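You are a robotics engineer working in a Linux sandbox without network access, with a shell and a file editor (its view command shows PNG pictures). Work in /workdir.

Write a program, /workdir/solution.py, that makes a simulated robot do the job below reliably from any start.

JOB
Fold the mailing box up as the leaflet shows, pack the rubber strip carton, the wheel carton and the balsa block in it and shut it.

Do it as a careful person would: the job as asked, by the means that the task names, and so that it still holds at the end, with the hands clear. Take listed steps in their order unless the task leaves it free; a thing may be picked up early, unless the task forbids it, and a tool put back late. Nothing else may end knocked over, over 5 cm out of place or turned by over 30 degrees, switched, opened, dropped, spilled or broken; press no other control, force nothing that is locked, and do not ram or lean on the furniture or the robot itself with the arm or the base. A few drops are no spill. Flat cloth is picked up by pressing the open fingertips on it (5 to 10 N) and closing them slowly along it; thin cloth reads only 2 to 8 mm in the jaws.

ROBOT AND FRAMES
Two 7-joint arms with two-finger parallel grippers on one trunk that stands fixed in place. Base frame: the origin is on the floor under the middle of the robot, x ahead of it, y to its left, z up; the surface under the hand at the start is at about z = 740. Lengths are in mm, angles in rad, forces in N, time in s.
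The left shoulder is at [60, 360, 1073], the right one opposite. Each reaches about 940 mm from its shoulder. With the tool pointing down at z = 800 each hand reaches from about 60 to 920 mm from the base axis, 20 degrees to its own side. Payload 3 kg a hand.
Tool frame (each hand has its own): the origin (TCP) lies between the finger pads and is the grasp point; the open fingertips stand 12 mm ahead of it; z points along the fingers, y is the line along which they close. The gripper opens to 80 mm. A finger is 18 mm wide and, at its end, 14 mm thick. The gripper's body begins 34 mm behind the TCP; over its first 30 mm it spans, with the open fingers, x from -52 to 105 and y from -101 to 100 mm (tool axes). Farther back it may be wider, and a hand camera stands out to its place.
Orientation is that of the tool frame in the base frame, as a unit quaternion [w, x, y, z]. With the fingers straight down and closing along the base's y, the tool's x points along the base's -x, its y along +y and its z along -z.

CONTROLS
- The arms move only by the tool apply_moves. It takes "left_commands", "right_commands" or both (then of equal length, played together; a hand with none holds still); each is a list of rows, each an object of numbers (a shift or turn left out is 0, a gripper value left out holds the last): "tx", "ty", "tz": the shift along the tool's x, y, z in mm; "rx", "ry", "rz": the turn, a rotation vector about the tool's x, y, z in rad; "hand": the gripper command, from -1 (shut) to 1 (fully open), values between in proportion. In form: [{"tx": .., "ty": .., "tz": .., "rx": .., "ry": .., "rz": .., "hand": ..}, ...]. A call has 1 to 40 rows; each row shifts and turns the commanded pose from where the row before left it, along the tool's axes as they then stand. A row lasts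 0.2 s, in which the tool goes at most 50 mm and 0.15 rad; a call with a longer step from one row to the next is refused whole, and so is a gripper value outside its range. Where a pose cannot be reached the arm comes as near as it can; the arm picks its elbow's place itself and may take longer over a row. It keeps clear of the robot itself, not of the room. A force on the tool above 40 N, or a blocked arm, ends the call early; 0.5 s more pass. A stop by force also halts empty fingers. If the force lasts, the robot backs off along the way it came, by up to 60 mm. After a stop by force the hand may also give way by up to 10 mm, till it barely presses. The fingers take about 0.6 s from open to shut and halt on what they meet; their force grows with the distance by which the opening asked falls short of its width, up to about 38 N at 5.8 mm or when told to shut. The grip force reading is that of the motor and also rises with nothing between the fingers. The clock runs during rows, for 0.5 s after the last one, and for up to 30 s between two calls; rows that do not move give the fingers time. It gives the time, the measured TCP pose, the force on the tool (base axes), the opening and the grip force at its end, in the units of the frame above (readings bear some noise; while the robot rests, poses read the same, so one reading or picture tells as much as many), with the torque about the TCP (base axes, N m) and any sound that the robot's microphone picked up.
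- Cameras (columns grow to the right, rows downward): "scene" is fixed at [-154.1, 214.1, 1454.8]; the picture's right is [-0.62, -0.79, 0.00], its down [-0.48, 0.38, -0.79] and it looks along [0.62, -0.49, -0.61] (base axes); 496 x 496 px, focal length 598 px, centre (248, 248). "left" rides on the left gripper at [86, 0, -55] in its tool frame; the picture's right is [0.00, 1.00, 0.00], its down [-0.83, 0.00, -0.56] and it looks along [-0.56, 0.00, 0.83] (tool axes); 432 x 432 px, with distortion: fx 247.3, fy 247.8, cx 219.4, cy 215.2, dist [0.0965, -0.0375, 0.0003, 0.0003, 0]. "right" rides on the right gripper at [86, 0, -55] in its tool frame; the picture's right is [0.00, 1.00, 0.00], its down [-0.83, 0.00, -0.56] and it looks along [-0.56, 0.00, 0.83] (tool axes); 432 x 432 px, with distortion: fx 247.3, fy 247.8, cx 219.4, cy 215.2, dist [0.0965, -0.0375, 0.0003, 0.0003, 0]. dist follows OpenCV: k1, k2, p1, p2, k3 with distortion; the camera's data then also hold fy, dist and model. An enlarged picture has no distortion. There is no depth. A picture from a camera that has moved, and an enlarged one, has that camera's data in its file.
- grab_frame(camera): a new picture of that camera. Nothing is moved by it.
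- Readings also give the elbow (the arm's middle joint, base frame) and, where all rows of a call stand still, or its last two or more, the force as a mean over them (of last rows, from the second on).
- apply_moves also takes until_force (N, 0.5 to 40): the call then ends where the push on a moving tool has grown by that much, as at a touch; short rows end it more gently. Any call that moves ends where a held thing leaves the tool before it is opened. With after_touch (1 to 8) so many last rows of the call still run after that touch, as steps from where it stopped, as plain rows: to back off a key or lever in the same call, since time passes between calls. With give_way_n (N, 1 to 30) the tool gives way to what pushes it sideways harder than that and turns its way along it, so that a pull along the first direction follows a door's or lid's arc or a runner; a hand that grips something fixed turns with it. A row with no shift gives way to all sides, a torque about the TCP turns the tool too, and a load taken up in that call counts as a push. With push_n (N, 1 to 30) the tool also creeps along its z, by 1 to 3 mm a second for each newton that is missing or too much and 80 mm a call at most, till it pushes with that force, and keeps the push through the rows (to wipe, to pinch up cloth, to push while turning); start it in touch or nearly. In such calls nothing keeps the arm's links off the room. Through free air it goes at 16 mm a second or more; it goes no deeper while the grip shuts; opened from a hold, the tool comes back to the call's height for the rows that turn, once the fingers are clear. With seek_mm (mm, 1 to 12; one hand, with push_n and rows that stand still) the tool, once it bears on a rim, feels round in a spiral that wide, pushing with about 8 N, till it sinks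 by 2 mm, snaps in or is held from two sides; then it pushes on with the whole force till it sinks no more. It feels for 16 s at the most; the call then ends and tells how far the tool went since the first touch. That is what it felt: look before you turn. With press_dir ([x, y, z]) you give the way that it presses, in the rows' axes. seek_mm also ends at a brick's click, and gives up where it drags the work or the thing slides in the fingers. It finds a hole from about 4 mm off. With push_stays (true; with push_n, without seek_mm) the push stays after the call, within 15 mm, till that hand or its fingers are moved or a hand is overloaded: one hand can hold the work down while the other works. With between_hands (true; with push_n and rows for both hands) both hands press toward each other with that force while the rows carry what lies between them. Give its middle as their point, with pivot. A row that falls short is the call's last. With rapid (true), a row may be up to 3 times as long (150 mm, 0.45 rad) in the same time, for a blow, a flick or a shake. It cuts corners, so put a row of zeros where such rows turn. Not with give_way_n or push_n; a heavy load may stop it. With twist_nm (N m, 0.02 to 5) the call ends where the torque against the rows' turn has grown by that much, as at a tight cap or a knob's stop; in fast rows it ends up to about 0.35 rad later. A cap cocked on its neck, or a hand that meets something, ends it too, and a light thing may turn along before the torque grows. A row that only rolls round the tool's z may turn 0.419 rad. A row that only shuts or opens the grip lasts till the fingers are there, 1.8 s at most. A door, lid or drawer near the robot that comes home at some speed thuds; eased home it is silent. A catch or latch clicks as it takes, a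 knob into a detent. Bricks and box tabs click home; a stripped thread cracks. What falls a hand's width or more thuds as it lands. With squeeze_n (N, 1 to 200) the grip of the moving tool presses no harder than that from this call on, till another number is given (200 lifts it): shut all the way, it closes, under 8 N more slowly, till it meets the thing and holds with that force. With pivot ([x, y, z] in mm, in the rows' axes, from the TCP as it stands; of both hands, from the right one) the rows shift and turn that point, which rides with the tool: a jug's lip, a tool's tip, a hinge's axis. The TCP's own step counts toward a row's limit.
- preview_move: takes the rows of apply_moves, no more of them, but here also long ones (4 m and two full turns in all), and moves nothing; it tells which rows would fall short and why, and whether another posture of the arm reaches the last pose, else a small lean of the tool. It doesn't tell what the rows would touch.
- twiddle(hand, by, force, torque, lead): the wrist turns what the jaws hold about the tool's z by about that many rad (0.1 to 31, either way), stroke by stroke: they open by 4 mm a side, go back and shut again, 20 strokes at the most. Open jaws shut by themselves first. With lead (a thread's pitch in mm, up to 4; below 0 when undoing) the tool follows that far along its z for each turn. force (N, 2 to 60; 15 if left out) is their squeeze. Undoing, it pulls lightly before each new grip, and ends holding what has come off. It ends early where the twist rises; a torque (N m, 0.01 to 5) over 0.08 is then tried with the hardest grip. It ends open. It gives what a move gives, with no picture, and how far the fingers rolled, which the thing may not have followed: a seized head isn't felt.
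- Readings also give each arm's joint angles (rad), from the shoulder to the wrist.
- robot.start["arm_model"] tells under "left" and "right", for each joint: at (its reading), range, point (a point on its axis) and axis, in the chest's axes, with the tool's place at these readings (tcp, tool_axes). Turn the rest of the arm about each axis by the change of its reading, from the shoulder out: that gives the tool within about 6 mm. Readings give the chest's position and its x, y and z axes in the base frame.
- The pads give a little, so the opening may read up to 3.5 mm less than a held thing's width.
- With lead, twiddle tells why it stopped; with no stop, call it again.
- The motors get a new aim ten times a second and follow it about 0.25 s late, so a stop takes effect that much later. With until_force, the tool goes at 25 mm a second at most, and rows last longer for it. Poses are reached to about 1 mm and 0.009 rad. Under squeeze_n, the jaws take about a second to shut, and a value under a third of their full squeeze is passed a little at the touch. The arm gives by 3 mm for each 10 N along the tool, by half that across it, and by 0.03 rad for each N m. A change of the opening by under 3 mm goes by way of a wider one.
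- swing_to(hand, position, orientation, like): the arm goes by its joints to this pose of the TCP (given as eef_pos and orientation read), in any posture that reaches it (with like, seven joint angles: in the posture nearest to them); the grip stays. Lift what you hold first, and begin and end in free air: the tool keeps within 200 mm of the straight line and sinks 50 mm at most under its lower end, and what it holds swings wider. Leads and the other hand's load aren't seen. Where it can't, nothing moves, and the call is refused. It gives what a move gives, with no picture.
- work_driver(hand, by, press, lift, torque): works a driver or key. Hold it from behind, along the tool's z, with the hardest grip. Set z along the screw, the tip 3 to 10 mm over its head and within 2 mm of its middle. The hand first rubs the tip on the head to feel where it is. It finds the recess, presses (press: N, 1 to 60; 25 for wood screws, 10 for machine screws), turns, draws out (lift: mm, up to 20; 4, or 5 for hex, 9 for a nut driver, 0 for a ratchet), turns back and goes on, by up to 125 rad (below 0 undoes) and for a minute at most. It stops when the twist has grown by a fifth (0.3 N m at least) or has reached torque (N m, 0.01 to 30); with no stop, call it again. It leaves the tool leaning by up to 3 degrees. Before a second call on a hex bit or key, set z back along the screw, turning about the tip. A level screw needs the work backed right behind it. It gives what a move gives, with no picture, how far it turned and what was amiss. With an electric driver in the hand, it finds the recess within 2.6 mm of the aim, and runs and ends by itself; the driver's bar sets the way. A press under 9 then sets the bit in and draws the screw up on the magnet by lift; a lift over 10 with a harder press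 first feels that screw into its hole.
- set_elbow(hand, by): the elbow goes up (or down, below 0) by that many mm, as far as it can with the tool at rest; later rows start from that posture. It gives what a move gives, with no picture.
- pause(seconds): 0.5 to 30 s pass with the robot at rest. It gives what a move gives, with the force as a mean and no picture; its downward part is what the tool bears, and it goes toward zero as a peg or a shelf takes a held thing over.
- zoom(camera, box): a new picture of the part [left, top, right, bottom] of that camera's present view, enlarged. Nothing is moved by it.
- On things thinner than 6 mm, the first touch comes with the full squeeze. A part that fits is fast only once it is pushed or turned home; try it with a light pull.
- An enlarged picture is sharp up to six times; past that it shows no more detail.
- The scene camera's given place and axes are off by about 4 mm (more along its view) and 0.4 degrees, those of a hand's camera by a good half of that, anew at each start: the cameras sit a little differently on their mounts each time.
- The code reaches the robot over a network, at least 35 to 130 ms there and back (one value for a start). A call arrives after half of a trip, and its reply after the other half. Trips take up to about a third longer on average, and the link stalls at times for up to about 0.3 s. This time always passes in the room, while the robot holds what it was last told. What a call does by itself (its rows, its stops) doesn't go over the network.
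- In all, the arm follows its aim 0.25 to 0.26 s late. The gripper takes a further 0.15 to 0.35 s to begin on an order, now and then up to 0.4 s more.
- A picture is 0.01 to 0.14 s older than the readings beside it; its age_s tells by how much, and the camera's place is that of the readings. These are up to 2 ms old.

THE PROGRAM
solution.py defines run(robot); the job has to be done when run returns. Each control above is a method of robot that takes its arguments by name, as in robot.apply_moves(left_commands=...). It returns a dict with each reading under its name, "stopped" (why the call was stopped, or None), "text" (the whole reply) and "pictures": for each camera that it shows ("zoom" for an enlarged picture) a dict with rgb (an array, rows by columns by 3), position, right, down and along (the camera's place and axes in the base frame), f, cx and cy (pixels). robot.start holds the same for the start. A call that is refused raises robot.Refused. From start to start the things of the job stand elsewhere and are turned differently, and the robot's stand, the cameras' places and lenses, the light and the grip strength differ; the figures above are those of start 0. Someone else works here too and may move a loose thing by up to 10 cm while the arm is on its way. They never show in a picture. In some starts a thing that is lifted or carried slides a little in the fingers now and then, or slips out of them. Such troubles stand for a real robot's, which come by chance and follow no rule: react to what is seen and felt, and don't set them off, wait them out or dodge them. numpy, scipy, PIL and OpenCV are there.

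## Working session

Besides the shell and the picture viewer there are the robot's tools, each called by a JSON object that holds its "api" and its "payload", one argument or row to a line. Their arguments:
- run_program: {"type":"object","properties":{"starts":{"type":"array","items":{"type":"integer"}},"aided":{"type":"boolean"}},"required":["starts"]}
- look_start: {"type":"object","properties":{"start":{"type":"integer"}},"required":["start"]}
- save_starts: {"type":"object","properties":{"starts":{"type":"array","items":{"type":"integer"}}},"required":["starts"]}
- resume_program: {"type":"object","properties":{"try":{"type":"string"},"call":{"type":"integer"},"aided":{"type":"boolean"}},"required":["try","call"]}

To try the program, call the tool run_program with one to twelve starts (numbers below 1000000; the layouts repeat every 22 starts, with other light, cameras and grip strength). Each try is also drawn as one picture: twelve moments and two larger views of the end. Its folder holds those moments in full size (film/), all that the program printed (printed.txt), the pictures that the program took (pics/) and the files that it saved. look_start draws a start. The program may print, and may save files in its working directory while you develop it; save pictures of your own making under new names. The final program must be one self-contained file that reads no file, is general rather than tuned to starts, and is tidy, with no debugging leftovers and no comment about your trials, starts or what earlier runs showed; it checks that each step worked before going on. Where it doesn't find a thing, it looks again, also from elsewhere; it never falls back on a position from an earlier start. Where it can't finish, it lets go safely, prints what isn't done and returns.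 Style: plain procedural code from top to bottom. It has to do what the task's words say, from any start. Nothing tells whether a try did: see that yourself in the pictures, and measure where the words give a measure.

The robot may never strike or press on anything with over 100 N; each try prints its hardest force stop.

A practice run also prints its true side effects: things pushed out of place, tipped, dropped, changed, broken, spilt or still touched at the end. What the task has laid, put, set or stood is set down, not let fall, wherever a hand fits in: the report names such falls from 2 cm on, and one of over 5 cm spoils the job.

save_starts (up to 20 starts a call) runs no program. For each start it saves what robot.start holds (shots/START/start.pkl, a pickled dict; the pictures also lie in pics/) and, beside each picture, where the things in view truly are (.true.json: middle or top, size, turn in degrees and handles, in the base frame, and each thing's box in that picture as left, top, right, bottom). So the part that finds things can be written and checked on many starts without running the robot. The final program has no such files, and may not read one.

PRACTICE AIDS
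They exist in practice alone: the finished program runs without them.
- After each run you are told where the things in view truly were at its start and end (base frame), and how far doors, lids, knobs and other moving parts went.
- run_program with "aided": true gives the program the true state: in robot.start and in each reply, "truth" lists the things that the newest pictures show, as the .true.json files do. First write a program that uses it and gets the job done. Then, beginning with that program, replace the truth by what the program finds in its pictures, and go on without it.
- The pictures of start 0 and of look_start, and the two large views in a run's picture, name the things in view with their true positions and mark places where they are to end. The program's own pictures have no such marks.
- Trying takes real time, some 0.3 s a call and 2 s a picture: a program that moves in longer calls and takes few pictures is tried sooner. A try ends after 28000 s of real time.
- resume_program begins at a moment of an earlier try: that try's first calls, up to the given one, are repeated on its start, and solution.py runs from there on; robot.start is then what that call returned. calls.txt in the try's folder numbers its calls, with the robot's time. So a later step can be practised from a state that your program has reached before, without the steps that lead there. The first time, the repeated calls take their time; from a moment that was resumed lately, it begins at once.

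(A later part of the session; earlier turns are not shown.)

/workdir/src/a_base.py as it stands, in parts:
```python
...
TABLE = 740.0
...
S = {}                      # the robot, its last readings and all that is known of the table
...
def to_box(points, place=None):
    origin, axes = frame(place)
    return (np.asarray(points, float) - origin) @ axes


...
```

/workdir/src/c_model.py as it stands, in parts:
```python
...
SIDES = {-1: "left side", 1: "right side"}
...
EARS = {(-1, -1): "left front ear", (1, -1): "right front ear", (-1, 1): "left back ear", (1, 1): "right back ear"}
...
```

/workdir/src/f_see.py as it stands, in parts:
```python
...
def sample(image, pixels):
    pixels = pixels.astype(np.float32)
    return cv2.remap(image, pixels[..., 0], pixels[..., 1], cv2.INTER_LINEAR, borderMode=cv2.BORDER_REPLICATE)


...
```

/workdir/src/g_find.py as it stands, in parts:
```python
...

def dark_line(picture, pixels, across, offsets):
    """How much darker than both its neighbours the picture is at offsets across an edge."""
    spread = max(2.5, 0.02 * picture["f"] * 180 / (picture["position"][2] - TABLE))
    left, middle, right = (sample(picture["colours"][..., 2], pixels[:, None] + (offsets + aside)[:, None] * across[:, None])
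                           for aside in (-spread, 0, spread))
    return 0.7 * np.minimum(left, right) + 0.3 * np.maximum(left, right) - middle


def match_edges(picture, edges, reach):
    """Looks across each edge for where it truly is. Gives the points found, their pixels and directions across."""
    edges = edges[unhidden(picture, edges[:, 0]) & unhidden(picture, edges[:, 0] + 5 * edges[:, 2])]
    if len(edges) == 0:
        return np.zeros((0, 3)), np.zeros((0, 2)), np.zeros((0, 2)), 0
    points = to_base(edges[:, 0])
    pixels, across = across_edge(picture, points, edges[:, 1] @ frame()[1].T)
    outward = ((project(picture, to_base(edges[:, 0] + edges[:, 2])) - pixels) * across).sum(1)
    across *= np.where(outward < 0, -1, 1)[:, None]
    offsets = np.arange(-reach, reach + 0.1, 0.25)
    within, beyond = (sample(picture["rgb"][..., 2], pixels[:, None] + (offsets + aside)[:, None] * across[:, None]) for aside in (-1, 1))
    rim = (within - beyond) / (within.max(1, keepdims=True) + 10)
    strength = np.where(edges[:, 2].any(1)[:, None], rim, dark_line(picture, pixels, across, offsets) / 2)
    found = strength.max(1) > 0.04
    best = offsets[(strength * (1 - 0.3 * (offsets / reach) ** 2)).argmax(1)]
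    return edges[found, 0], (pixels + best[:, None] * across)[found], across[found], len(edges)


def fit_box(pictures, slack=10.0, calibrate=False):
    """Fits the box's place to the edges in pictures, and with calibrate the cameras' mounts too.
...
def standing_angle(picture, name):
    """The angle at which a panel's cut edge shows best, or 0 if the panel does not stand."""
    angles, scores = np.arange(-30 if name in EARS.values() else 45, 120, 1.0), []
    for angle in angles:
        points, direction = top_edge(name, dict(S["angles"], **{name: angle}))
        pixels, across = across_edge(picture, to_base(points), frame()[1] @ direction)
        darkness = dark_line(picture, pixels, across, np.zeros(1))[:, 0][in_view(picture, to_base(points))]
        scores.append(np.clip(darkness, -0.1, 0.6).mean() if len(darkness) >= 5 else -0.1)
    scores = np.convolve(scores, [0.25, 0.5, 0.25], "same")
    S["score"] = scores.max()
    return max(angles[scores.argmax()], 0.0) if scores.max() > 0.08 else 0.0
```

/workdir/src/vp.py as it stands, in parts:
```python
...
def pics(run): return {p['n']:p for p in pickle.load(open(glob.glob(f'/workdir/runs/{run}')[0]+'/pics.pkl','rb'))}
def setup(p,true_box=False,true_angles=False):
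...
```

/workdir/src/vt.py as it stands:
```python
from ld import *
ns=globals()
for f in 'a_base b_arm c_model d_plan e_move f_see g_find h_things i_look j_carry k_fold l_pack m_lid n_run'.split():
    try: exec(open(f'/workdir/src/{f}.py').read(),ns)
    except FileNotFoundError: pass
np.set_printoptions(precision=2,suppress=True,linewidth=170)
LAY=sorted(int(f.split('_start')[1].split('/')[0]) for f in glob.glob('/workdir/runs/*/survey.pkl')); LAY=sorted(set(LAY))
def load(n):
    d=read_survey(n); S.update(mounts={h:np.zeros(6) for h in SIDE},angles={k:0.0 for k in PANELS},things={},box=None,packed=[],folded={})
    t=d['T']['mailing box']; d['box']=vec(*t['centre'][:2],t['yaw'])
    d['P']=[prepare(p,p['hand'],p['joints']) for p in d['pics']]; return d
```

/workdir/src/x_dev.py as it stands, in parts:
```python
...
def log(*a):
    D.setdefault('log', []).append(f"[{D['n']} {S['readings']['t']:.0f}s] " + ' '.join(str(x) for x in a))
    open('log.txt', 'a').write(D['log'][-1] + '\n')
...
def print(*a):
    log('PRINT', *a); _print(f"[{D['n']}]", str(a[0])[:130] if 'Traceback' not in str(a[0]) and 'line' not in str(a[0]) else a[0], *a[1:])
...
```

View /tmp/a.png

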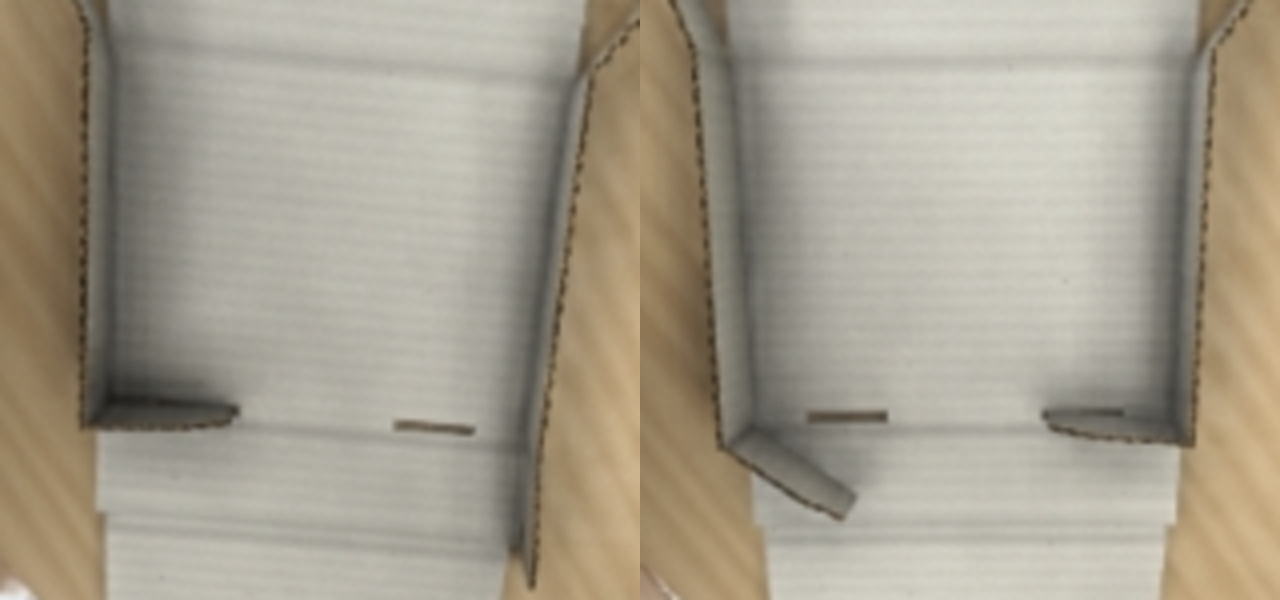

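```bash
cd /workdir/src; python3 - <<'EOF'
s=open('g_find.py').read()
a=s.index('def dark_line'); b=s.index('def match_edges')
s=s[:a]+'''def brown_line(picture, pixels, across, offsets):
    """How much darker than its neighbours, and browner than the card beside it, the picture is at offsets across an edge."""
    spread = max(2.0, 0.018 * picture["f"] * 180 / (picture["position"][2] - TABLE))
    left, middle, right = (sample(picture["colours"], pixels[:, None] + (offsets + aside)[:, None] * across[:, None])
                           for aside in (-spread, 0, spread))
    darker = (0.6 * np.minimum(left, right) + 0.4 * np.maximum(left, right) - middle)[..., 2]
    return np.minimum(darker, 1.5 * (middle - np.minimum(left, right))[..., 0])


'''+s[b:]
s=s.replace('dark_line(','brown_line(')
open('g_find.py','w').write(s)
EOF
cat > /tmp/t.py <<'EOF'
import sys; sys.argv=sys.argv[:1]
exec(open('/workdir/src/vp.py').read())
for run in ('047_start1','047_start9'):
  A=pics(run)
  for n,p in A.items():
    if n>25 and (p['position'][2]>1100 or n in (102,185,202,120)):
        P=setup(p,False,True); ok=fit_box([P]); t=p['T']['mailing box']; tr=dict(S['angles'])
        out=[]
        for k in list(SIDES.values())+list(EARS.values()):
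            if abs(tr[k])>1: a=standing_angle(P,k); out.append(f"{tr[k]:.0f}:{a:.0f}({S['score']:.2f})")
        print(n,ok,S['fit'],to_box(t['centre'])[:2],*out)
EOF
python3 /tmp/t.py
```

```text
102 False (33, 34) [-4.84  6.44] 90:0(-0.08) 81:88(0.10) -26:0(-0.08) -26:0(-0.08)
120 True (43, 44) [-1.41  0.54] 90:0(-0.08) 93:93(0.44) -26:0(-0.08) -36:0(-0.08) -26:0(-0.08) -36:0(0.17)
136 True (139, 143) [-0.56  1.02] 90:89(0.23) 93:93(0.17) -23:0(0.21) -36:0(0.04) -26:0(0.24) -36:0(0.07)
150 True (142, 142) [-0.76  0.93] 88:88(0.23) 93:93(0.17) -22:0(0.23) -36:0(0.04) -26:0(0.24) -36:0(0.06)
168 True (139, 139) [0.47 1.25] 91:91(0.23) 93:93(0.18) -10:0(0.24) -36:0(0.02) -26:0(0.18) -36:0(0.03)
185 True (56, 73) [ 1.37 -0.47] 95:0(-0.08) 93:0(-0.05) 94:93(0.23) -36:0(0.01) -26:0(-0.08) -36:0(-0.08)
202 False (31, 36) [3.62 0.42] 95:0(-0.08) 93:89(0.26) 94:0(-0.08) -15:84(0.24) -26:0(-0.08) -36:0(-0.08)
233 True (133, 147) [-0.19  1.19] 94:94(0.21) 94:93(0.17) 94:0(0.06) -5:0(0.12) -26:0(0.20) -36:0(0.06)
248 True (133, 146) [0.   0.78] 94:94(0.21) 94:93(0.16) 94:0(0.07) 10:10(0.17) -26:0(0.21) -36:6(0.12)
281 True (140, 153) [-0.56  0.81] 85:84(0.20) 94:94(0.16) 55:57(0.13) 94:97(0.08) -21:0(0.23) -36:0(0.03)
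288 True (135, 153) [-0.45  0.36] 85:85(0.20) 94:94(0.16) 55:56(0.14) 94:96(0.11) -21:0(0.23) -36:0(0.04)
295 True (144, 154) [-0.37  1.15] 85:85(0.21) 94:94(0.16) 55:57(0.14) 94:97(0.10) -21:0(0.22) -36:0(0.06)
311 True (143, 153) [-0.04  0.71] 85:84(0.20) 94:94(0.16) 55:56(0.15) 94:96(0.10) -20:0(0.22) -36:0(0.05)
71 True (159, 160) [-0.02 -0.05] 94:94(0.16) -37:0(0.06) -37:0(0.03)
75 True (159, 159) [0.4 0.3] 94:94(0.17) -37:0(0.05) -37:0(0.03)
79 True (159, 159) [-0.19 -0.03] 94:94(0.16) -37:0(0.06) -37:0(0.04)
83 True (159, 159) [ 0.57 -1.29] 94:94(0.17) -37:0(0.05) -37:0(0.03)
```

```bash
cd /workdir/src; python3 - <<'EOF'
s=open('g_find.py').read()
s=s.replace('''    return np.minimum(darker, 1.5 * (middle - np.minimum(left, right))[..., 0])
''','''    browner = [1.5 * (middle - beside)[..., 0] for beside in (left, right)]
    return np.clip(darker, np.minimum(*browner), np.maximum(*browner))
''')
s=s.replace('"""How much darker than its neighbours, and browner than the card beside it, the picture is at offsets across an edge."""','"""How much darker and browner than its neighbours the picture is at offsets across an edge."""')
open('g_find.py','w').write(s)
EOF
python3 /tmp/t.py; ./mkd
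```

```text
102 False (33, 34) [-4.84  6.44] 90:0(-0.08) 81:81(0.10) -26:0(-0.08) -26:0(-0.08)
120 True (43, 44) [-1.4   0.54] 90:0(-0.08) 93:93(0.45) -26:0(-0.08) -36:0(-0.08) -26:0(-0.08) -36:0(0.17)
136 True (139, 143) [-0.56  1.02] 90:89(0.23) 93:93(0.17) -23:0(0.21) -36:0(0.04) -26:0(0.24) -36:0(0.07)
150 True (142, 142) [-0.76  0.93] 88:88(0.23) 93:93(0.17) -22:0(0.23) -36:0(0.05) -26:0(0.24) -36:0(0.07)
168 True (139, 139) [0.47 1.25] 91:91(0.23) 93:93(0.18) -10:0(0.24) -36:0(0.02) -26:0(0.18) -36:0(0.03)
185 True (56, 73) [ 1.37 -0.47] 95:0(-0.08) 93:0(-0.03) 94:93(0.23) -36:0(0.01) -26:0(-0.08) -36:0(-0.08)
202 False (31, 36) [3.62 0.42] 95:0(-0.08) 93:89(0.26) 94:0(-0.08) -15:84(0.24) -26:0(-0.08) -36:0(-0.08)
233 True (133, 147) [-0.19  1.14] 94:94(0.21) 94:93(0.17) 94:97(0.09) -5:0(0.12) -26:0(0.20) -36:0(0.06)
248 True (133, 146) [0.   0.78] 94:94(0.21) 94:93(0.16) 94:97(0.08) 10:10(0.17) -26:0(0.21) -36:6(0.12)
281 True (141, 153) [-0.56  0.79] 85:84(0.20) 94:94(0.16) 55:57(0.13) 94:97(0.09) -21:0(0.23) -36:0(0.04)
288 True (135, 153) [-0.46  0.36] 85:85(0.20) 94:94(0.16) 55:56(0.14) 94:96(0.11) -21:0(0.23) -36:0(0.04)
295 True (144, 154) [-0.35  1.17] 85:85(0.21) 94:94(0.16) 55:57(0.14) 94:97(0.11) -21:0(0.22) -36:0(0.07)
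311 True (142, 153) [-0.03  0.71] 85:84(0.20) 94:94(0.16) 55:56(0.15) 94:96(0.10) -20:0(0.22) -36:0(0.06)
71 True (159, 160) [-0.02 -0.05] 94:94(0.16) -37:0(0.06) -37:0(0.04)
75 True (159, 159) [0.4 0.3] 94:94(0.17) -37:0(0.05) -37:0(0.04)
79 True (159, 159) [-0.19 -0.03] 94:94(0.16) -37:0(0.06) -37:0(0.04)
83 True (159, 159) [ 0.57 -1.29] 94:94(0.17) -37:0(0.05) -37:0(0.04)
```

```bash
cd /workdir/src; sed -i 's/scores.max() > 0.08/scores.max() > 0.06/' g_find.py; ./mkd
```

```text
(no output)
```

{"api": "run_program", "payload": {
  "starts": [0,9,13],
  "aided": true
}}

```text
start 0: the program ran to its end; ended at 199 s after 96 calls; force stops 0; side effects: none; picture: runs/048_start0/film.png
truly, at the start (base frame, mm): mailing box middle [507.0, -232.0, 741.0], turned -5.0 degrees; rubber strip carton middle [337.0, -560.0, 754.0], turned -128.0 degrees; mailing box inside top [507.0, -230.0, 743.0], turned -5.0 degrees; wheel carton middle [457.0, -584.0, 753.0], turned -27.0 degrees; balsa block middle [475.0, -472.0, 752.0], turned -179.0 degrees; mailing box right lid wing middle [633.0, -41.0, 741.0], turned to 0.0 degrees (shut 90.0, open 0.0); mailing box lid middle [524.0, -35.0, 741.0], turned to 0.0 degrees (shut 90.0, open 0.0); mailing box lid flap middle [533.0, 57.0, 741.0], turned to 0.0 degrees (shut 90.0, open 0.0); mailing box right back ear middle [634.0, -142.0, 741.0], turned to 0.0 degrees (shut 90.0, open 0.0); mailing box back wall middle [516.0, -131.0, 741.0], turned to -0.0 degrees (shut 90.0, open 0.0); mailing box left lid wing middle [416.0, -22.0, 741.0], turned to 0.0 degrees (shut 90.0, open 0.0); tail fin middle [692.0, 164.0, 770.0], turned -90.0 degrees; thumb nut middle [625.0, 172.0, 751.0], turned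 90.0 degrees; propeller unit middle [561.0, 200.0, 771.0], turned -90.0 degrees; wing strut middle [687.0, 200.0, 775.0], turned -90.0 degrees; mailing box left back ear middle [397.0, -121.0, 741.0], turned to 0.0 degrees (shut 90.0, open 0.0)
truly, at the end (base frame, mm): mailing box middle [419.0, -240.0, 741.0], turned -20.0 degrees; rubber strip carton middle [337.0, -560.0, 754.0], turned -128.0 degrees; mailing box inside top [420.0, -239.0, 743.0], turned -20.0 degrees; wheel carton middle [457.0, -584.0, 753.0], turned -27.0 degrees; balsa block middle [475.0, -472.0, 752.0], turned -179.0 degrees; polishing cloth middle [393.0, -761.0, 754.0], its own corners [[282.0, -688.0, 755.0], [308.0, -775.0, 741.0], [508.0, -782.0, 741.0], [452.0, -673.0, 741.0]], 38% lying open; mailing box right front ear middle [477.0, -373.0, 764.0], turned to -1.0 degrees (shut 90.0, open 0.0); mailing box inner wall middle [366.0, -384.0, 742.0], turned to -0.0 degrees (shut 90.0, open 0.0); fuselage middle [643.0, 350.0, 797.0], turned -90.0 degrees
truly, parts that move: mailing box right lid wing turns from 90 (shut) to 0 (open) degrees: 0 at the start, 0 to 0 on the way, 0 at the end; mailing box lid turns from 90 (shut) to 0 (open) degrees: 0 at the start, -0.1 to 0 on the way, -0 at the end; mailing box lid flap turns from 90 (shut) to 0 (open) degrees: 0 at the start, 0 to 0 on the way, 0 at the end; mailing box right back ear turns from 90 (shut) to 0 (open) degrees: 0 at the start, -4.2 to 0.3 on the way, -1 at the end; mailing box back wall turns from 90 (shut) to 0 (open) degrees: -0 at the start, -0 to 0.2 on the way, 0 at the end; mailing box left lid wing turns from 90 (shut) to 0 (open) degrees: 0 at the start, 0 to 0 on the way, 0 at the end; mailing box left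 back ear turns from 90 (shut) to 0 (open) degrees: 0 at the start, 0 to 0 on the way, 0 at the end; mailing box inner wall turns from 90 (shut) to 0 (open) degrees: 0 at the start, 0 to 0 on the way, -0 at the end
[78] fold in the left front ear: no safe way for the arms
[81] fold in the left front ear: no safe way for the arms
[84] fold in the left front ear: no safe way for the arms
[87] fold in the left front ear: no safe way for the arms
[90] fold in the left front ear: no safe way for the arms
[91] Not done: fold in the left front ear, fold in the right front ear, fold in the left back ear, fold in the right back ear, roll in 
t 198.6 LS78 RS81

start 9: the program ran to its end; ended at 578 s after 299 calls; force stops 2, the hardest at 52 N; side effects: none; picture: runs/048_start9/film.png
truly, at the start (base frame, mm): mailing box middle [555.0, 170.0, 741.0], turned -6.0 degrees; rubber strip carton middle [435.0, -98.0, 754.0], turned -69.0 degrees; mailing box inside top [555.0, 172.0, 743.0], turned -6.0 degrees; wheel carton middle [573.0, -171.0, 753.0], turned 136.0 degrees; balsa block middle [555.0, -82.0, 752.0], turned 163.0 degrees; mailing box back wall middle [565.0, 271.0, 741.0], turned to -0.0 degrees (shut 90.0, open 0.0); mailing box lid middle [574.0, 367.0, 741.0], turned to 0.0 degrees (shut 90.0, open 0.0); mailing box right back ear middle [683.0, 259.0, 741.0], turned to 0.0 degrees (shut 90.0, open 0.0); mailing box right lid wing middle [683.0, 359.0, 741.0], turned to 0.0 degrees (shut 90.0, open 0.0); mailing box left back ear middle [446.0, 283.0, 741.0], turned to 0.0 degrees (shut 90.0, open 0.0); mailing box left lid wing middle [466.0, 381.0, 741.0], turned to 0.0 degrees (shut 90.0, open 0.0); polishing cloth middle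 [443.0, -361.0, 754.0], its own corners [[332.0, -288.0, 755.0], [358.0, -375.0, 741.0], [558.0, -382.0, 741.0], [502.0, -273.0, 741.0]], 38% lying open; mailing box lid flap middle [583.0, 459.0, 741.0], turned to 0.0 degrees (shut 90.0, open 0.0); mailing box right side middle [673.0, 158.0, 741.0], turned to 0.0 degrees (shut 90.0, open 0.0); mailing box left side middle [436.0, 182.0, 741.0], turned to 0.0 degrees (shut 90.0, open 0.0); box leaflet middle [827.0, 112.0, 873.0], turned -97.0 degrees
truly, at the end (base frame, mm): mailing box middle [453.0, 177.0, 742.0], turned 0.0 degrees; rubber strip carton middle [435.0, -98.0, 754.0], turned -69.0 degrees; mailing box inside top [453.0, 179.0, 743.0], turned 0.0 degrees; wheel carton middle [573.0, -171.0, 753.0], turned 136.0 degrees; balsa block middle [555.0, -82.0, 752.0], turned 163.0 degrees; dust cover middle [437.0, -562.0, 760.0], its own corners [[519.0, -490.0, 743.0], [546.0, -572.0, 741.0], [331.0, -601.0, 743.0], [457.0, -484.0, 741.0]], 25% lying open; propeller unit middle [611.0, 600.0, 771.0], turned -90.0 degrees; mailing box lid flap middle [453.0, 468.0, 742.0], turned to 0.1 degrees (shut 90.0, open 0.0); thumb nut middle [675.0, 572.0, 751.0], turned 90.0 degrees; polishing cloth middle [443.0, -361.0, 754.0], its own corners [[332.0, -288.0, 755.0], [358.0, -375.0, 741.0], [558.0, -382.0, 741.0], [502.0, -273.0, 741.0]], 38% lying open; mailing box lid middle [453.0, 376.0, 742.0], turned to 0.0 degrees (shut 90.0, open 0.0); mailing box left lid wing middle [344.0, 379.0, 742.0], turned to 0.1 degrees (shut 90.0, open 0.0)
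truly, parts that move: mailing box back wall turns from 90 (shut) to 0 (open) degrees: -0 at the start, -0.3 to 0.2 on the way, -0 at the end; mailing box lid turns from 90 (shut) to 0 (open) degrees: 0 at the start, -0.2 to 0.2 on the way, 0 at the end; mailing box right back ear turns from 90 (shut) to 0 (open) degrees: 0 at the start, -0.1 to 159.2 on the way, 94.3 at the end; mailing box right lid wing turns from 90 (shut) to 0 (open) degrees: 0 at the start, 0 to 0.2 on the way, 0.2 at the end; mailing box left back ear turns from 90 (shut) to 0 (open) degrees: 0 at the start, 0 to 158.9 on the way, 93.3 at the end; mailing box left lid wing turns from 90 (shut) to 0 (open) degrees: 0 at the start, 0 to 0.1 on the way, 0.1 at the end; mailing box lid flap turns from 90 (shut) to 0 (open) degrees: 0 at the start, 0 to 0.2 on the way, 0.1 at the end; mailing box right side turns from 90 (shut) to 0 (open) degrees: 0 at the start, 0 to 134.2 on the way, 80.9 at the end
[181] roll in the front wall: the inner wall did not fold down
[207] roll in the front wall: the right hand did not get through: stopped in row 6 (right hand): the force on the tool passed its limit 
[235] roll in the front wall: the right hand did not get through: stopped in row 6 (right hand): the force on the tool passed its limit 
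[264] roll in the front wall: the inner wall did not fold down
[294] roll in the front wall: the inner wall did not fold down
[299] Not done: roll in the front wall, pack the rubber strip carton, pack the wheel carton, pack the balsa block, crease the left wing,
t 578.1 LS72 RS81 LF90 RF117 LB93 RB94 FW12 WT152 IW26

start 13: the program ran to its end; ended at 689 s after 341 calls; force stops 6, the hardest at 40 N; side effects: none; picture: runs/048_start13/film.png
truly, at the start (base frame, mm): mailing box middle [544.0, 217.0, 741.0], turned 75.0 degrees; rubber strip carton middle [865.0, 116.0, 754.0], turned 153.0 degrees; mailing box inside top [543.0, 217.0, 743.0], turned 75.0 degrees; wheel carton middle [782.0, 15.0, 753.0], turned 27.0 degrees; balsa block middle [706.0, -98.0, 752.0], turned 28.0 degrees; box leaflet middle [759.0, 470.0, 873.0], turned -50.0 degrees; mailing box right side middle [575.0, 332.0, 741.0], turned to 0.0 degrees (shut 90.0, open 0.0); mailing box right front ear middle [676.0, 305.0, 741.0], turned to -0.0 degrees (shut 90.0, open 0.0); mailing box right back ear middle [477.0, 358.0, 741.0], turned to 0.0 degrees (shut 90.0, open 0.0); mailing box front wall middle [643.0, 191.0, 741.0], turned to -0.0 degrees (shut 90.0, open 0.0); mailing box back wall middle [446.0, 243.0, 741.0], turned to -0.0 degrees (shut 90.0, open 0.0); mailing box wall top middle [668.0, 184.0, 741.0], turned to -0.0 degrees (shut 90.0, open 0.0); mailing box inner wall middle [692.0, 178.0, 741.0], turned to 0.0 degrees (shut 90.0, open 0.0); mailing box right lid wing middle [378.0, 374.0, 741.0], turned to 0.0 degrees (shut 90.0, open 0.0); mailing box lid middle [353.0, 268.0, 741.0], turned to -0.0 degrees (shut 90.0, open 0.0); mailing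 box left side middle [514.0, 102.0, 741.0], turned to 0.0 degrees (shut 90.0, open 0.0)
truly, at the end (base frame, mm): mailing box middle [565.0, 114.0, 741.0], turned 20.0 degrees; rubber strip carton middle [515.0, 131.0, 757.0], turned -153.0 degrees; mailing box inside top [564.0, 116.0, 743.0], turned 20.0 degrees; wheel carton middle [589.0, 160.0, 756.0], turned 13.0 degrees; balsa block middle [571.0, 94.0, 755.0], turned 21.0 degrees; tail fin middle [444.0, 676.0, 770.0], turned -45.0 degrees; wing strut middle [415.0, 698.0, 775.0], turned -45.0 degrees; propeller unit middle [326.0, 609.0, 771.0], turned -45.0 degrees; wing strut middle [390.0, 723.0, 775.0], turned -45.0 degrees; thumb nut middle [391.0, 634.0, 751.0], turned 135.0 degrees; wing pylon middle [351.0, 674.0, 756.0], turned -45.0 degrees; fuselage middle [278.0, 773.0, 797.0], turned -45.0 degrees; mailing box lid flap middle [464.0, 387.0, 742.0], turned to 0.3 degrees (shut 90.0, open 0.0)
truly, parts that move: mailing box right side turns from 90 (shut) to 0 (open) degrees: 0 at the start, 0 to 136.2 on the way, 90.1 at the end; mailing box right front ear turns from 90 (shut) to 0 (open) degrees: -0 at the start, -3.6 to 148.2 on the way, 89.6 at the end; mailing box right back ear turns from 90 (shut) to 0 (open) degrees: 0 at the start, -3.6 to 157.4 on the way, 87.9 at the end; mailing box front wall turns from 90 (shut) to 0 (open) degrees: -0 at the start, -0.3 to 90.5 on the way, 89.4 at the end; mailing box back wall turns from 90 (shut) to 0 (open) degrees: -0 at the start, -0.2 to 0.3 on the way, 0.1 at the end; mailing box wall top turns from 90 (shut) to 0 (open) degrees: -0 at the start, -0 to 97.9 on the way, 83 at the end; mailing box inner wall turns from 90 (shut) to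 0 (open) degrees: 0 at the start, 0 to 108.9 on the way, 96 at the end; mailing box right lid wing turns from 90 (shut) to 0 (open) degrees: 0 at the start, 0 to 0.3 on the way, 0.3 at the end
[105] fold in the right front ear: the left hand did not get through: stopped in row 17 (right hand): the force on the tool passed its l
[276] crease the left wing: the box is not where it was
[311] crease the right wing: the left hand did not get through: stopped in row 3 (left hand): the force on the tool passed its limit at 
[318] crease the right wing: the left hand did not get through: stopped in row 3 (left hand): the force on the tool passed its limit at 
[325] crease the right wing: the left hand did not get through: stopped in row 3 (left hand): the force on the tool passed its limit at 
[332] crease the right wing: the left hand did not get through: stopped in row 3 (left hand): the force on the tool passed its limit at 
[339] crease the right wing: the left hand did not get through: stopped in row 3 (left hand): the force on the tool passed its limit at 
[341] Not done: crease the right wing, crease the flap, shut the lid
t 689.3 LS89 RS90 LF90 RF90 LB91 RB88 FW89 WT83 IW96 LW89
```

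```bash
cd /workdir/runs; cat > ../src/lg <<'EOF'
#!/bin/sh
# lg RUN FROM TO : compact log between call numbers
awk -v a=$2 -v b=$3 '{n=substr($1,2)+0; if(n>=a&&n<=b) print}' /workdir/runs/$1/log.txt | sed -E 's/box off//; s/other F/o/; s/ +/ /g; s/\[ /[/g; s/ \]/]/g; s/ tilt 0//; s/ z 0//; s/ \. / /; s/ tips//; s/^\[([0-9]+) [0-9]+s\]/\1/' | cut -c1-${4:-170}
EOF
chmod +x ../src/lg; grep -hE "angle|CARRY|done" 048_start9/log.txt 048_start13/log.txt | sed -E 's/box off//; s/ +/ /g' | cut -c1-110 | grep -v "done fold"; ../src/lg 048_start9 160 181 | sed -E 's/LB9. RB9. //'
```

```text
[22 45s] done find the box and the things cpu 12 [ 0.7 -0.2] yaw -0.1 z 0 tilt 0
[47 101s] angle left side 77.0 score 0.20 | LS78
[47 101s] CARRY [558.5 169.3 -5.1] [450. 150. 0.]
[83 168s] angle right side 79.0 score 0.20 | LS78 RS79
[102 210s] angle left front ear 88.0 score 0.11 | LS74 RS79 LF88
[123 255s] angle right front ear 87.0 score 0.12 | LS74 RS75 LF88 RF87
[142 301s] angle left back ear 93.0 score 0.13 | LS72 RS75 LF88 RF87 LB94
[160 344s] angle right back ear 94.0 score 0.13 | LS72 RS74 LF88 RF87 LB94 RB95
[299 578s] PRINT Not done: roll in the front wall, pack the rubber strip carton, pack the wheel carton, pack t
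[23 50s] done find the box and the things cpu 13 [-0.3 0. ] yaw -0.1 z 0 tilt 0
[48 107s] angle left side 79.0 score 0.17 | LS79
[75 163s] angle right side 79.0 score 0.20 | LS79 RS81
[93 207s] angle left front ear 86.0 score 0.10 | LS74 RS81 LF88
[135 296s] angle right front ear 87.0 score 0.11 | LS74 RS76 LF87 RF87
[154 342s] angle left back ear 92.0 score 0.09 | LS73 RS76 LF87 RF87 LB93
[174 388s] angle right back ear 91.0 score 0.07 | LS73 RS74 LF87 RF86 LB93 RB93
[174 388s] CARRY [530.6 195.9 71. ] [555. 120. 20.]
[212 451s] done roll in the front wall cpu 4 LS89 RS90 LF90 RF90 LB93 RB93 FW89 WT83 IW96 [ 1.2 -1. ] yaw 0.2 
[235 497s] done pack the rubber strip carton cpu 3 LS89 RS90 LF90 RF90 LB91 RB93 FW89 WT83 IW96 [ 1.2 -1. ] ya
[259 548s] done pack the wheel carton cpu 3 LS89 RS90 LF90 RF90 LB91 RB93 FW89 WT83 IW96 [ 1.2 -1. ] yaw 0.2 z
[271 572s] done pack the balsa block cpu 1 LS89 RS90 LF90 RF90 LB91 RB93 FW89 WT83 IW96 [ 2.3 -9.9] yaw 0.2 z 
[307 643s] angle left wing 89.0 score 0.19 | LS89 RS90 LF90 RF90 LB91 RB88 FW89 WT83 IW96 LW89
[307 643s] done crease the left wing cpu 3 LS89 RS90 LF90 RF90 LB91 RB88 FW89 WT83 IW96 LW89 [-0.5 0.2] yaw -0
[307 643s] CARRY [564.5 114. 20. ] [600. 60. 40.]
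[314 652s] CARRY [564.8 115. 20.1] [600. 60. 40.]
[321 661s] CARRY [564.2 114. 20. ] [600. 60. 40.]
[328 670s] CARRY [564.7 114.1 20. ] [600. 60. 40.]
[335 679s] CARRY [564.5 114.1 20. ] [600. 60. 40.]
[341 689s] PRINT Not done: crease the right wing, crease the flap, shut the lid
160 fit True (119, 151) moved [-0.7 0.8 0.3] [1.1 -0.] yaw 0.4 z 1
160 angle right back ear 94.0 score 0.13 | LS72 RS74 LF88 RF87 LB94 RB95
160 done fold in the right back ear cpu 3 LS72 RS74 LF88 RF87 [1.1 -0.] yaw 0.4 z 1
160 ===== 7 roll in the front wall
160 go r0@25 l90@96,50
164 fit True (96, 141) moved [0.9 -0.1 -0.3] [0.2 0.1] yaw 0.7 z 1
165 l [96.3 51. 73.1] F [1.1 0.2 0.2] w 33.9 | o [-0.2 -0.1 0.] | LS72 RS74 LF88 RF87 | [0.2 0.1] yaw 0.7 z 1
166 l [95.9 50. 23.7] F [-0.6 -0.5 0.4] w 33.9 | o [-0.4 0.1 0.1] | LS72 RS74 LF88 RF87 | [0.2 0.1] yaw 0.7 z 1
167 l [95.9 50.1 23.8] F [-1.3 -0.7 0.9] w 2.8 | o [0.5 -0. 0.2] | LS72 RS90 LF88 RF87 | [-0.8 0.1] yaw 0.7 z 1
168 l [96.2 50.1 23.7] F [-2.9 1.5 13.1] w 2.8 | o [0.3 -0.6 -0.1] | LS72 RS90 LF88 RF87 | [-0.8 0.1] yaw 0.7
169 l [97.1 50. 23.5] F [-5.8 2.2 22.4] w 2.8 | o [-0.5 0.1 -0.5] | LS72 RS89 LF88 RF87 | [0.2 0.1] yaw 0.7
170 r [26.3 -200.3 3.5] F [-0.2 0.3 0.2] w 0.0 | o [-7.3 2.8 23.2] | LS72 RS89 LF88 RF87 | [0.2 0.1] yaw -0.3
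171 r [25.6 -196.8 1.9] F [0.4 0.3 0.7] w 0.0 | o [-5.7 1.9 21.] | LS72 RS89 LF88 RF87 | [0.2 0.1] yaw -0.3
172 r [24.3 -191.3 0.7] F [-0.5 0.5 0.] w 0.0 | o [-5.5 3.1 21.1] | LS72 RS89 LF88 RF87 | [0.2 0.1] yaw -0.3
173 r [23.9 -187.2 1.4] F [0.2 -0.5 -0.5] w 0.0 | o [-4.2 1.5 21.2] | LS72 RS89 LF88 RF87 | [0.2 0.1] yaw -0.3
174 r [24.2 -186.2 1.2] F [-1. -6.9 0.6] w 0.0 | o [-4.2 1.8 21.4] | LS72 RS89 LF88 RF87 | [0.2 0.1] yaw -0.3
175 r [26. -124.6 85.3] F [-0.2 -1. 0.8] w 0.0 | o [-2.2 1.7 21.] | LS72 RS89 LF88 RF87 FW12 | [1.2 1.1] yaw -0.3
176 r [24.8 -189.6 16.9] F [0.4 1. -0.2] w 0.0 | o [-2.9 3.6 20.8] | LS72 RS89 LF88 RF87 FW12 | [1.2 1.1] yaw -0.3
177 r [23.4 -125.4 75.3] F [0.6 -0.6 -1.2] w 0.0 | o [-2.4 1.7 21.2] | LS72 RS90 LF88 RF87 FW13 | [1.2 1.1] yaw -0.3
178 r [23.8 -125.1 75.2] F [0.8 0.2 -0.9] w 44.2 | o [-3.5 1.4 20.5] | LS72 RS90 LF88 RF87 FW13 | [1.2 1.1] yaw -0.3
179 r [24.7 -79.7 43.9] F [0.3 -0.5 0.3] w 44.2 | o [-2.9 3.3 20.5] | LS72 RS90 LF88 RF87 FW13 | [1.2 1.1] yaw -0.3
180 r [24.6 -75. 6.5] F [0.7 -0. 1.2] w 44.6 | o [-3. 2.3 22.2] | LS72 RS90 LF88 RF87 FW7 | [1.2 1.1] yaw -0.3
181 r [24.2 -76.3 5.6] F [-0.8 0.2 -0.2] w 0.0 | o [-2.9 2.1 20.8] | LS72 RS90 LF88 RF87 FW10 | [1.2 1.1] yaw -0.3
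181 PRINT roll in the front wall: the inner wall did not fold down
```

```bash
cd /workdir/runs; F='s/LS[0-9]+ RS[0-9]+ LF[0-9]+ RF[0-9]+ LB[0-9]+ RB[0-9]+ //'; ../src/lg 048_start13 94 106; echo;  ../src/lg 048_start13 186 212 | sed -E 's/LB9. RB9. //' ; echo; ../src/lg 048_start13 259 276 | sed -E "$F; s/FW89 WT83 IW96//"; ../src/lg 048_start13 307 311 | sed -E "$F; s/FW89 WT83 IW96//"
```

```text
98 fit True (95, 102) moved [-0.8 0.4 0.2] [0.4 -0.7] yaw -0.3 z 1
99 r [-0. 245.1 6.6] F [0.1 -0.6 0.] w 19.9 | o [0.3 -0. -0.2] | LS74 RS81 LF88 | [0.4 -0.7] yaw -0.3 z 1
100 r [0.1 244.2 3.] F [-1.8 0.5 3.1] w 20.4 | o [-0.4 -0.4 0.2] | LS74 RS81 LF88 | [0.4 -0.7] yaw -0.3 z 1
101 r [0.8 244.6 2.7] F [-5.2 -0.1 12.3] w 20.4 | o [0.2 -1. 0.] | LS74 RS81 LF88 | [1.4 -0.5] yaw -0.3 z 1
102 r [0.8 244.6 2.6] F [-7.7 -0.7 19.7] w 20.4 | o [-0.1 0.4 -0.4] | LS74 RS81 LF88 | [1.4 -0.5] yaw -0.3 z 1
103 r [0.8 244.6 2.6] F [-8.8 -0.1 22.9] w 20.4 | o [0.2 -1.2 0.2] | LS74 RS81 LF88 | [1.4 -0.5] yaw -0.3 z 1
104 l [124. -93.1 25.9] F [-0.2 -0. 0.5] w 0.1 | o [-7.6 1. 23.5] | LS74 RS81 LF88 | [1.4 -0.5] yaw -0.3 z 1
105 STOP apply_moves stopped in row 17 (right hand): the force on the tool passed its limit at 40 N (the readings are from after th
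105 l [72.2 -95.7 39.1] F [0. 0. -0.1] w 0.1 | o [0.5 0.2 -0.1] | LS74 RS91 LF88 RF10 | [-25.2 13.] yaw -6.3 z 1
105 PRINT fold in the right front ear: the left hand did not get through: stopped in row 17 (right hand): the force on the tool passed its limit at 40 N (the readings are
106 l [71.8 -96.6 132.5] F [0.1 0. -0.2] w 0.1 | o [0.8 -0.3 0.6] | LS74 RS81 LF88 RF9 | [-26.2 12.8] yaw -6.3 z 1

188 fit True (94, 137) moved [0. -0.2 -0.4] [-0.3 0.6] yaw 0.2 z 1
189 l [96.9 51. 72.4] F [0. -0.2 0.4] w 33.4 | o [0. 0. 0.3] | LS80 RS74 LF87 RF86 | [-0.3 0.6] yaw 0.2 z 1
190 l [96.1 50.9 22.3] F [-0.4 0.8 -0.3] w 33.4 | o [0.5 -0.2 0.6] | LS80 RS74 LF87 RF86 | [-0.3 0.6] yaw 0.2 z 1
191 l [96. 50.7 22.7] F [-0.4 0.4 1.4] w 2.9 | o [-0.1 -0.7 1.1] | LS80 RS90 LF87 RF86 | [-0.3 0.6] yaw 0.2 z 1
192 l [96.9 50.3 22.8] F [-1.6 3.2 12.1] w 2.9 | o [-0.4 -0.2 0.8] | LS80 RS90 LF87 RF86 | [-0.3 0.6] yaw 0.2
193 l [97. 50.2 22.8] F [-3.8 4.2 19.1] w 2.9 | o [0. 0.1 0.2] | LS80 RS89 LF87 RF86 | [-0.3 0.6] yaw 0.2
194 r [-5.8 -201.2 3.7] F [0.2 -0.4 -0.3] w 0.0 | o [-3.2 3.7 18.3] | LS80 RS89 LF87 RF86 | [-0.3 0.6] yaw 0.2
195 r [-5.6 -197.4 2.2] F [-0.5 -0.5 0.] w 0.0 | o [-4. 4.1 18.9] | LS80 RS90 LF87 RF86 | [-0.3 0.6] yaw 0.2
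196 r [-5.6 -190.9 1.8] F [-0.4 -0.4 0.3] w 0.0 | o [-3.9 4.5 18.9] | LS80 RS90 LF87 RF86 | [0.6 0.3] yaw 0.2
197 r [-4.9 -187.1 1.2] F [0.6 -0.6 0.2] w 0.0 | o [-3. 3.1 18.5] | LS80 RS90 LF87 RF86 | [0.6 0.3] yaw 0.2
198 r [-4. -186.4 1.2] F [-1. -5.5 -0.1] w 0.0 | o [-2.1 4.3 17.3] | LS80 RS90 LF87 RF86 | [0.6 0.3] yaw -0.8
199 r [-4. -127. 87.3] F [-0.2 -4.3 4.2] w 0.0 | o [-1. 3.9 18.3] | LS80 RS90 LF87 RF88 FW57 WT11 IW10 | [0. 1.5] yaw -0.8
200 r [-5.1 -190.7 16.4] F [-1.2 -0.1 0.1] w 0.0 | o [-1.5 4.2 18.7] | LS80 RS90 LF87 RF87 FW25 | [0. 1.5] yaw -0.8
201 r [-4.9 -126. 76.1] F [-0.1 -2.2 0.6] w 0.0 | o [-0.8 3.5 18.3] | LS80 RS90 LF87 RF88 FW63 WT7 IW6 | [0.6 0.3] yaw -0.8
202 r [-4.4 -126.4 77.3] F [-1.1 -2.2 4.2] w 43.5 | o [-1.2 4. 17.6] | LS80 RS90 LF87 RF89 FW77 WT7 IW6 | [0.6 0.3] yaw -0.8
203 r [-3.6 -78.1 47.9] F [-1.4 1. 7.2] w 44.0 | o [-0.8 1.3 17.2] | LS89 RS90 LF97 RF90 FW90 WT85 IW11 | [0.6 0.3] yaw -0.8
204 r [-4.1 -72.1 9.1] F [1.1 2.4 3.5] w 44.1 | o [-1.8 1.6 18.3] | LS91 RS90 LF92 RF90 FW90 WT98 IW53 | [0.6 0.3] yaw -0.8
205 r [-3.4 -77.4 10.6] F [-1.7 -4.5 8.8] w 8.9 | o [-0.4 0.1 16.7] | LS88 RS90 LF90 RF90 FW90 WT71 IW109 | [1.8 -2.3] yaw 0.2
206 r [-4.2 -77.2 11.2] F [0. 0.1 1.7] w 29.9 | o [-1.6 0.2 16.6] | LS88 RS90 LF90 RF90 FW90 WT74 IW105 | [1.2 -1.] yaw 0.2
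207 r [-4.1 -76. 60.2] F [-0.3 -0.1 -0.6] w 29.9 | o [-1.7 0.4 17.3] | LS88 RS90 LF90 RF90 FW90 WT75 IW104 | [1.2 -1.] yaw 0.2
208 r [-4.9 -75.9 52.4] F [0.8 0.5 0.8] w 0.0 | o [-0.5 0.2 17.9] | LS88 RS90 LF90 RF90 FW90 WT76 IW103 | [1.2 -1.] yaw 0.2
209 SOUND heard: click, click
209 r [-3.7 -75.2 48.2] F [-4.1 -0.7 15.4] w 0.0 | o [0.1 -1. 17.4] | LS89 RS90 LF90 RF90 FW90 WT83 IW96 | [1.2 -1.] yaw 0.2
210 r [-4.3 -75.9 130.] F [-0.1 -0.4 0.4] w 0.0 | o [-0.2 0.2 16.6] | LS89 RS90 LF90 RF90 FW89 WT83 IW96 | [1.2 -1.] yaw 0.2
211 l [97.5 48.6 22.7] F [-0.1 -0.5 -0.4] w 29.8 | o [0. 0. -1.] | LS89 RS90 LF90 RF90 FW89 WT83 IW96 | [1.2 -1.] yaw 0.2
212 l [96.5 48.8 131.1] F [-0.6 0.9 -0.3] w 29.8 | o [0.4 0.5 0.] | LS89 RS90 LF90 RF90 FW89 WT83 IW96 | [1.2 -1.] yaw 0.2
212 done roll in the front wall cpu 4 LS89 RS90 LF90 RF90 FW89 WT83 IW96 [1.2 -1.] yaw 0.2
212 ===== 8 pack the rubber strip carton
212 go l-180@0,0 r-

259 l [39. 26.9 129.3] F [-0.2 -0. -0.5] w 50.7 | o [0.7 -0. -0.1] |  | [1.2 -1.] yaw 0.2
259 done pack the wheel carton cpu 3  [1.2 -1.] yaw 0.2
259 ===== 10 pack the balsa block
259 go r0@0,0 l-
263 thing balsa block [708. -94. 24.] score 0.33 err [2. 4.] -4
264 r [70.8 -253.9 36.3] F [0.2 -0.7 -0.1] w 55.5 | o [0.1 1. -0.5] |  | [1.2 -1.] yaw 0.2
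265 r [70.6 -254.5 7.7] F [0.4 -0. -0.1] w 55.5 | o [0.6 -0.4 0.] |  | [1.2 -1.] yaw 0.2
266 r [70.7 -254.6 7.6] F [-0. 0.5 1.2] w 33.9 | o [0.6 -0.2 1.5] |  | [1.2 -1.] yaw 0.2
267 r [3.5 -33.8 63.6] F [0.8 0. -0.6] w 33.9 | o [0.4 -0.8 -0.1] |  | [1.2 -1.] yaw 0.2
268 r [4.3 -33.6 23.4] F [-1.2 0.2 0.] w 33.9 | o [-0.9 -0. -0.6] |  | [1.2 -1.] yaw 0.2
269 STOP apply_moves stopped in row 6 (right hand): the force on the tool changed by as much as was asked; the commanded pose now l
269 r [4.8 -33.5 14.4] F [-0.7 0. -0.2] w 33.9 | o [-0.2 -0.5 0.1] |  | [1.5 -3.2] yaw 0.2
270 r [4.3 -33.8 14.1] F [0.1 0.5 -0.2] w 41.0 | o [0.2 -0.3 -0.2] |  | [2.3 -9.9] yaw 0.2
271 r [4.1 -35. 129.6] F [0. -1.2 0.3] w 41.0 | o [0.4 0.3 0.1] |  | [2.3 -9.9] yaw 0.2
271 done pack the balsa block cpu 1  [2.3 -9.9] yaw 0.2
271 ===== 11 crease the left wing
271 go r-90@181 l90@23,245
276 fit False (63, 129) moved [0. 0. 0.] [2.3 -9.9] yaw 0.2
276 PRINT crease the left wing: the box is not where it was
307 fit True (123, 124) moved [4.7 1.3 0.6] [-0.5 0.2] yaw -0.0
307 angle left wing 89.0 score 0.19 |  LW89
307 done crease the left wing cpu 3  LW89 [-0.5 0.2] yaw -0.0
307 ===== 12 crease the right wing
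307 CARRY [564.5 114. 20.] [600. 60. 40.]
307 go l90@-96,10 r-
309 fit True (27, 31) moved [-0.2 -0.3 0.1] [-0.2 0.4] yaw -0.1
310 l [-97. 10.3 73.5] F [0.7 0.1 0.1] w 33.7 | o [-0.4 0.1 -0.5] |  LW89 | [-0.2 0.4] yaw -0.1
311 STOP apply_moves stopped in row 3 (left hand): the force on the tool passed its limit at 40 N (the readings are from after the 
311 l [-95. 10.2 30.8] F [0.1 0.7 2.2] w 33.7 | o [-0.3 -0.5 0.3] |  LW89 | [-0.2 0.4] yaw -0.1
311 PRINT crease the right wing: the left hand did not get through: stopped in row 3 (left hand): the force on the tool passed its limit at 40 N (the readings are from af
```

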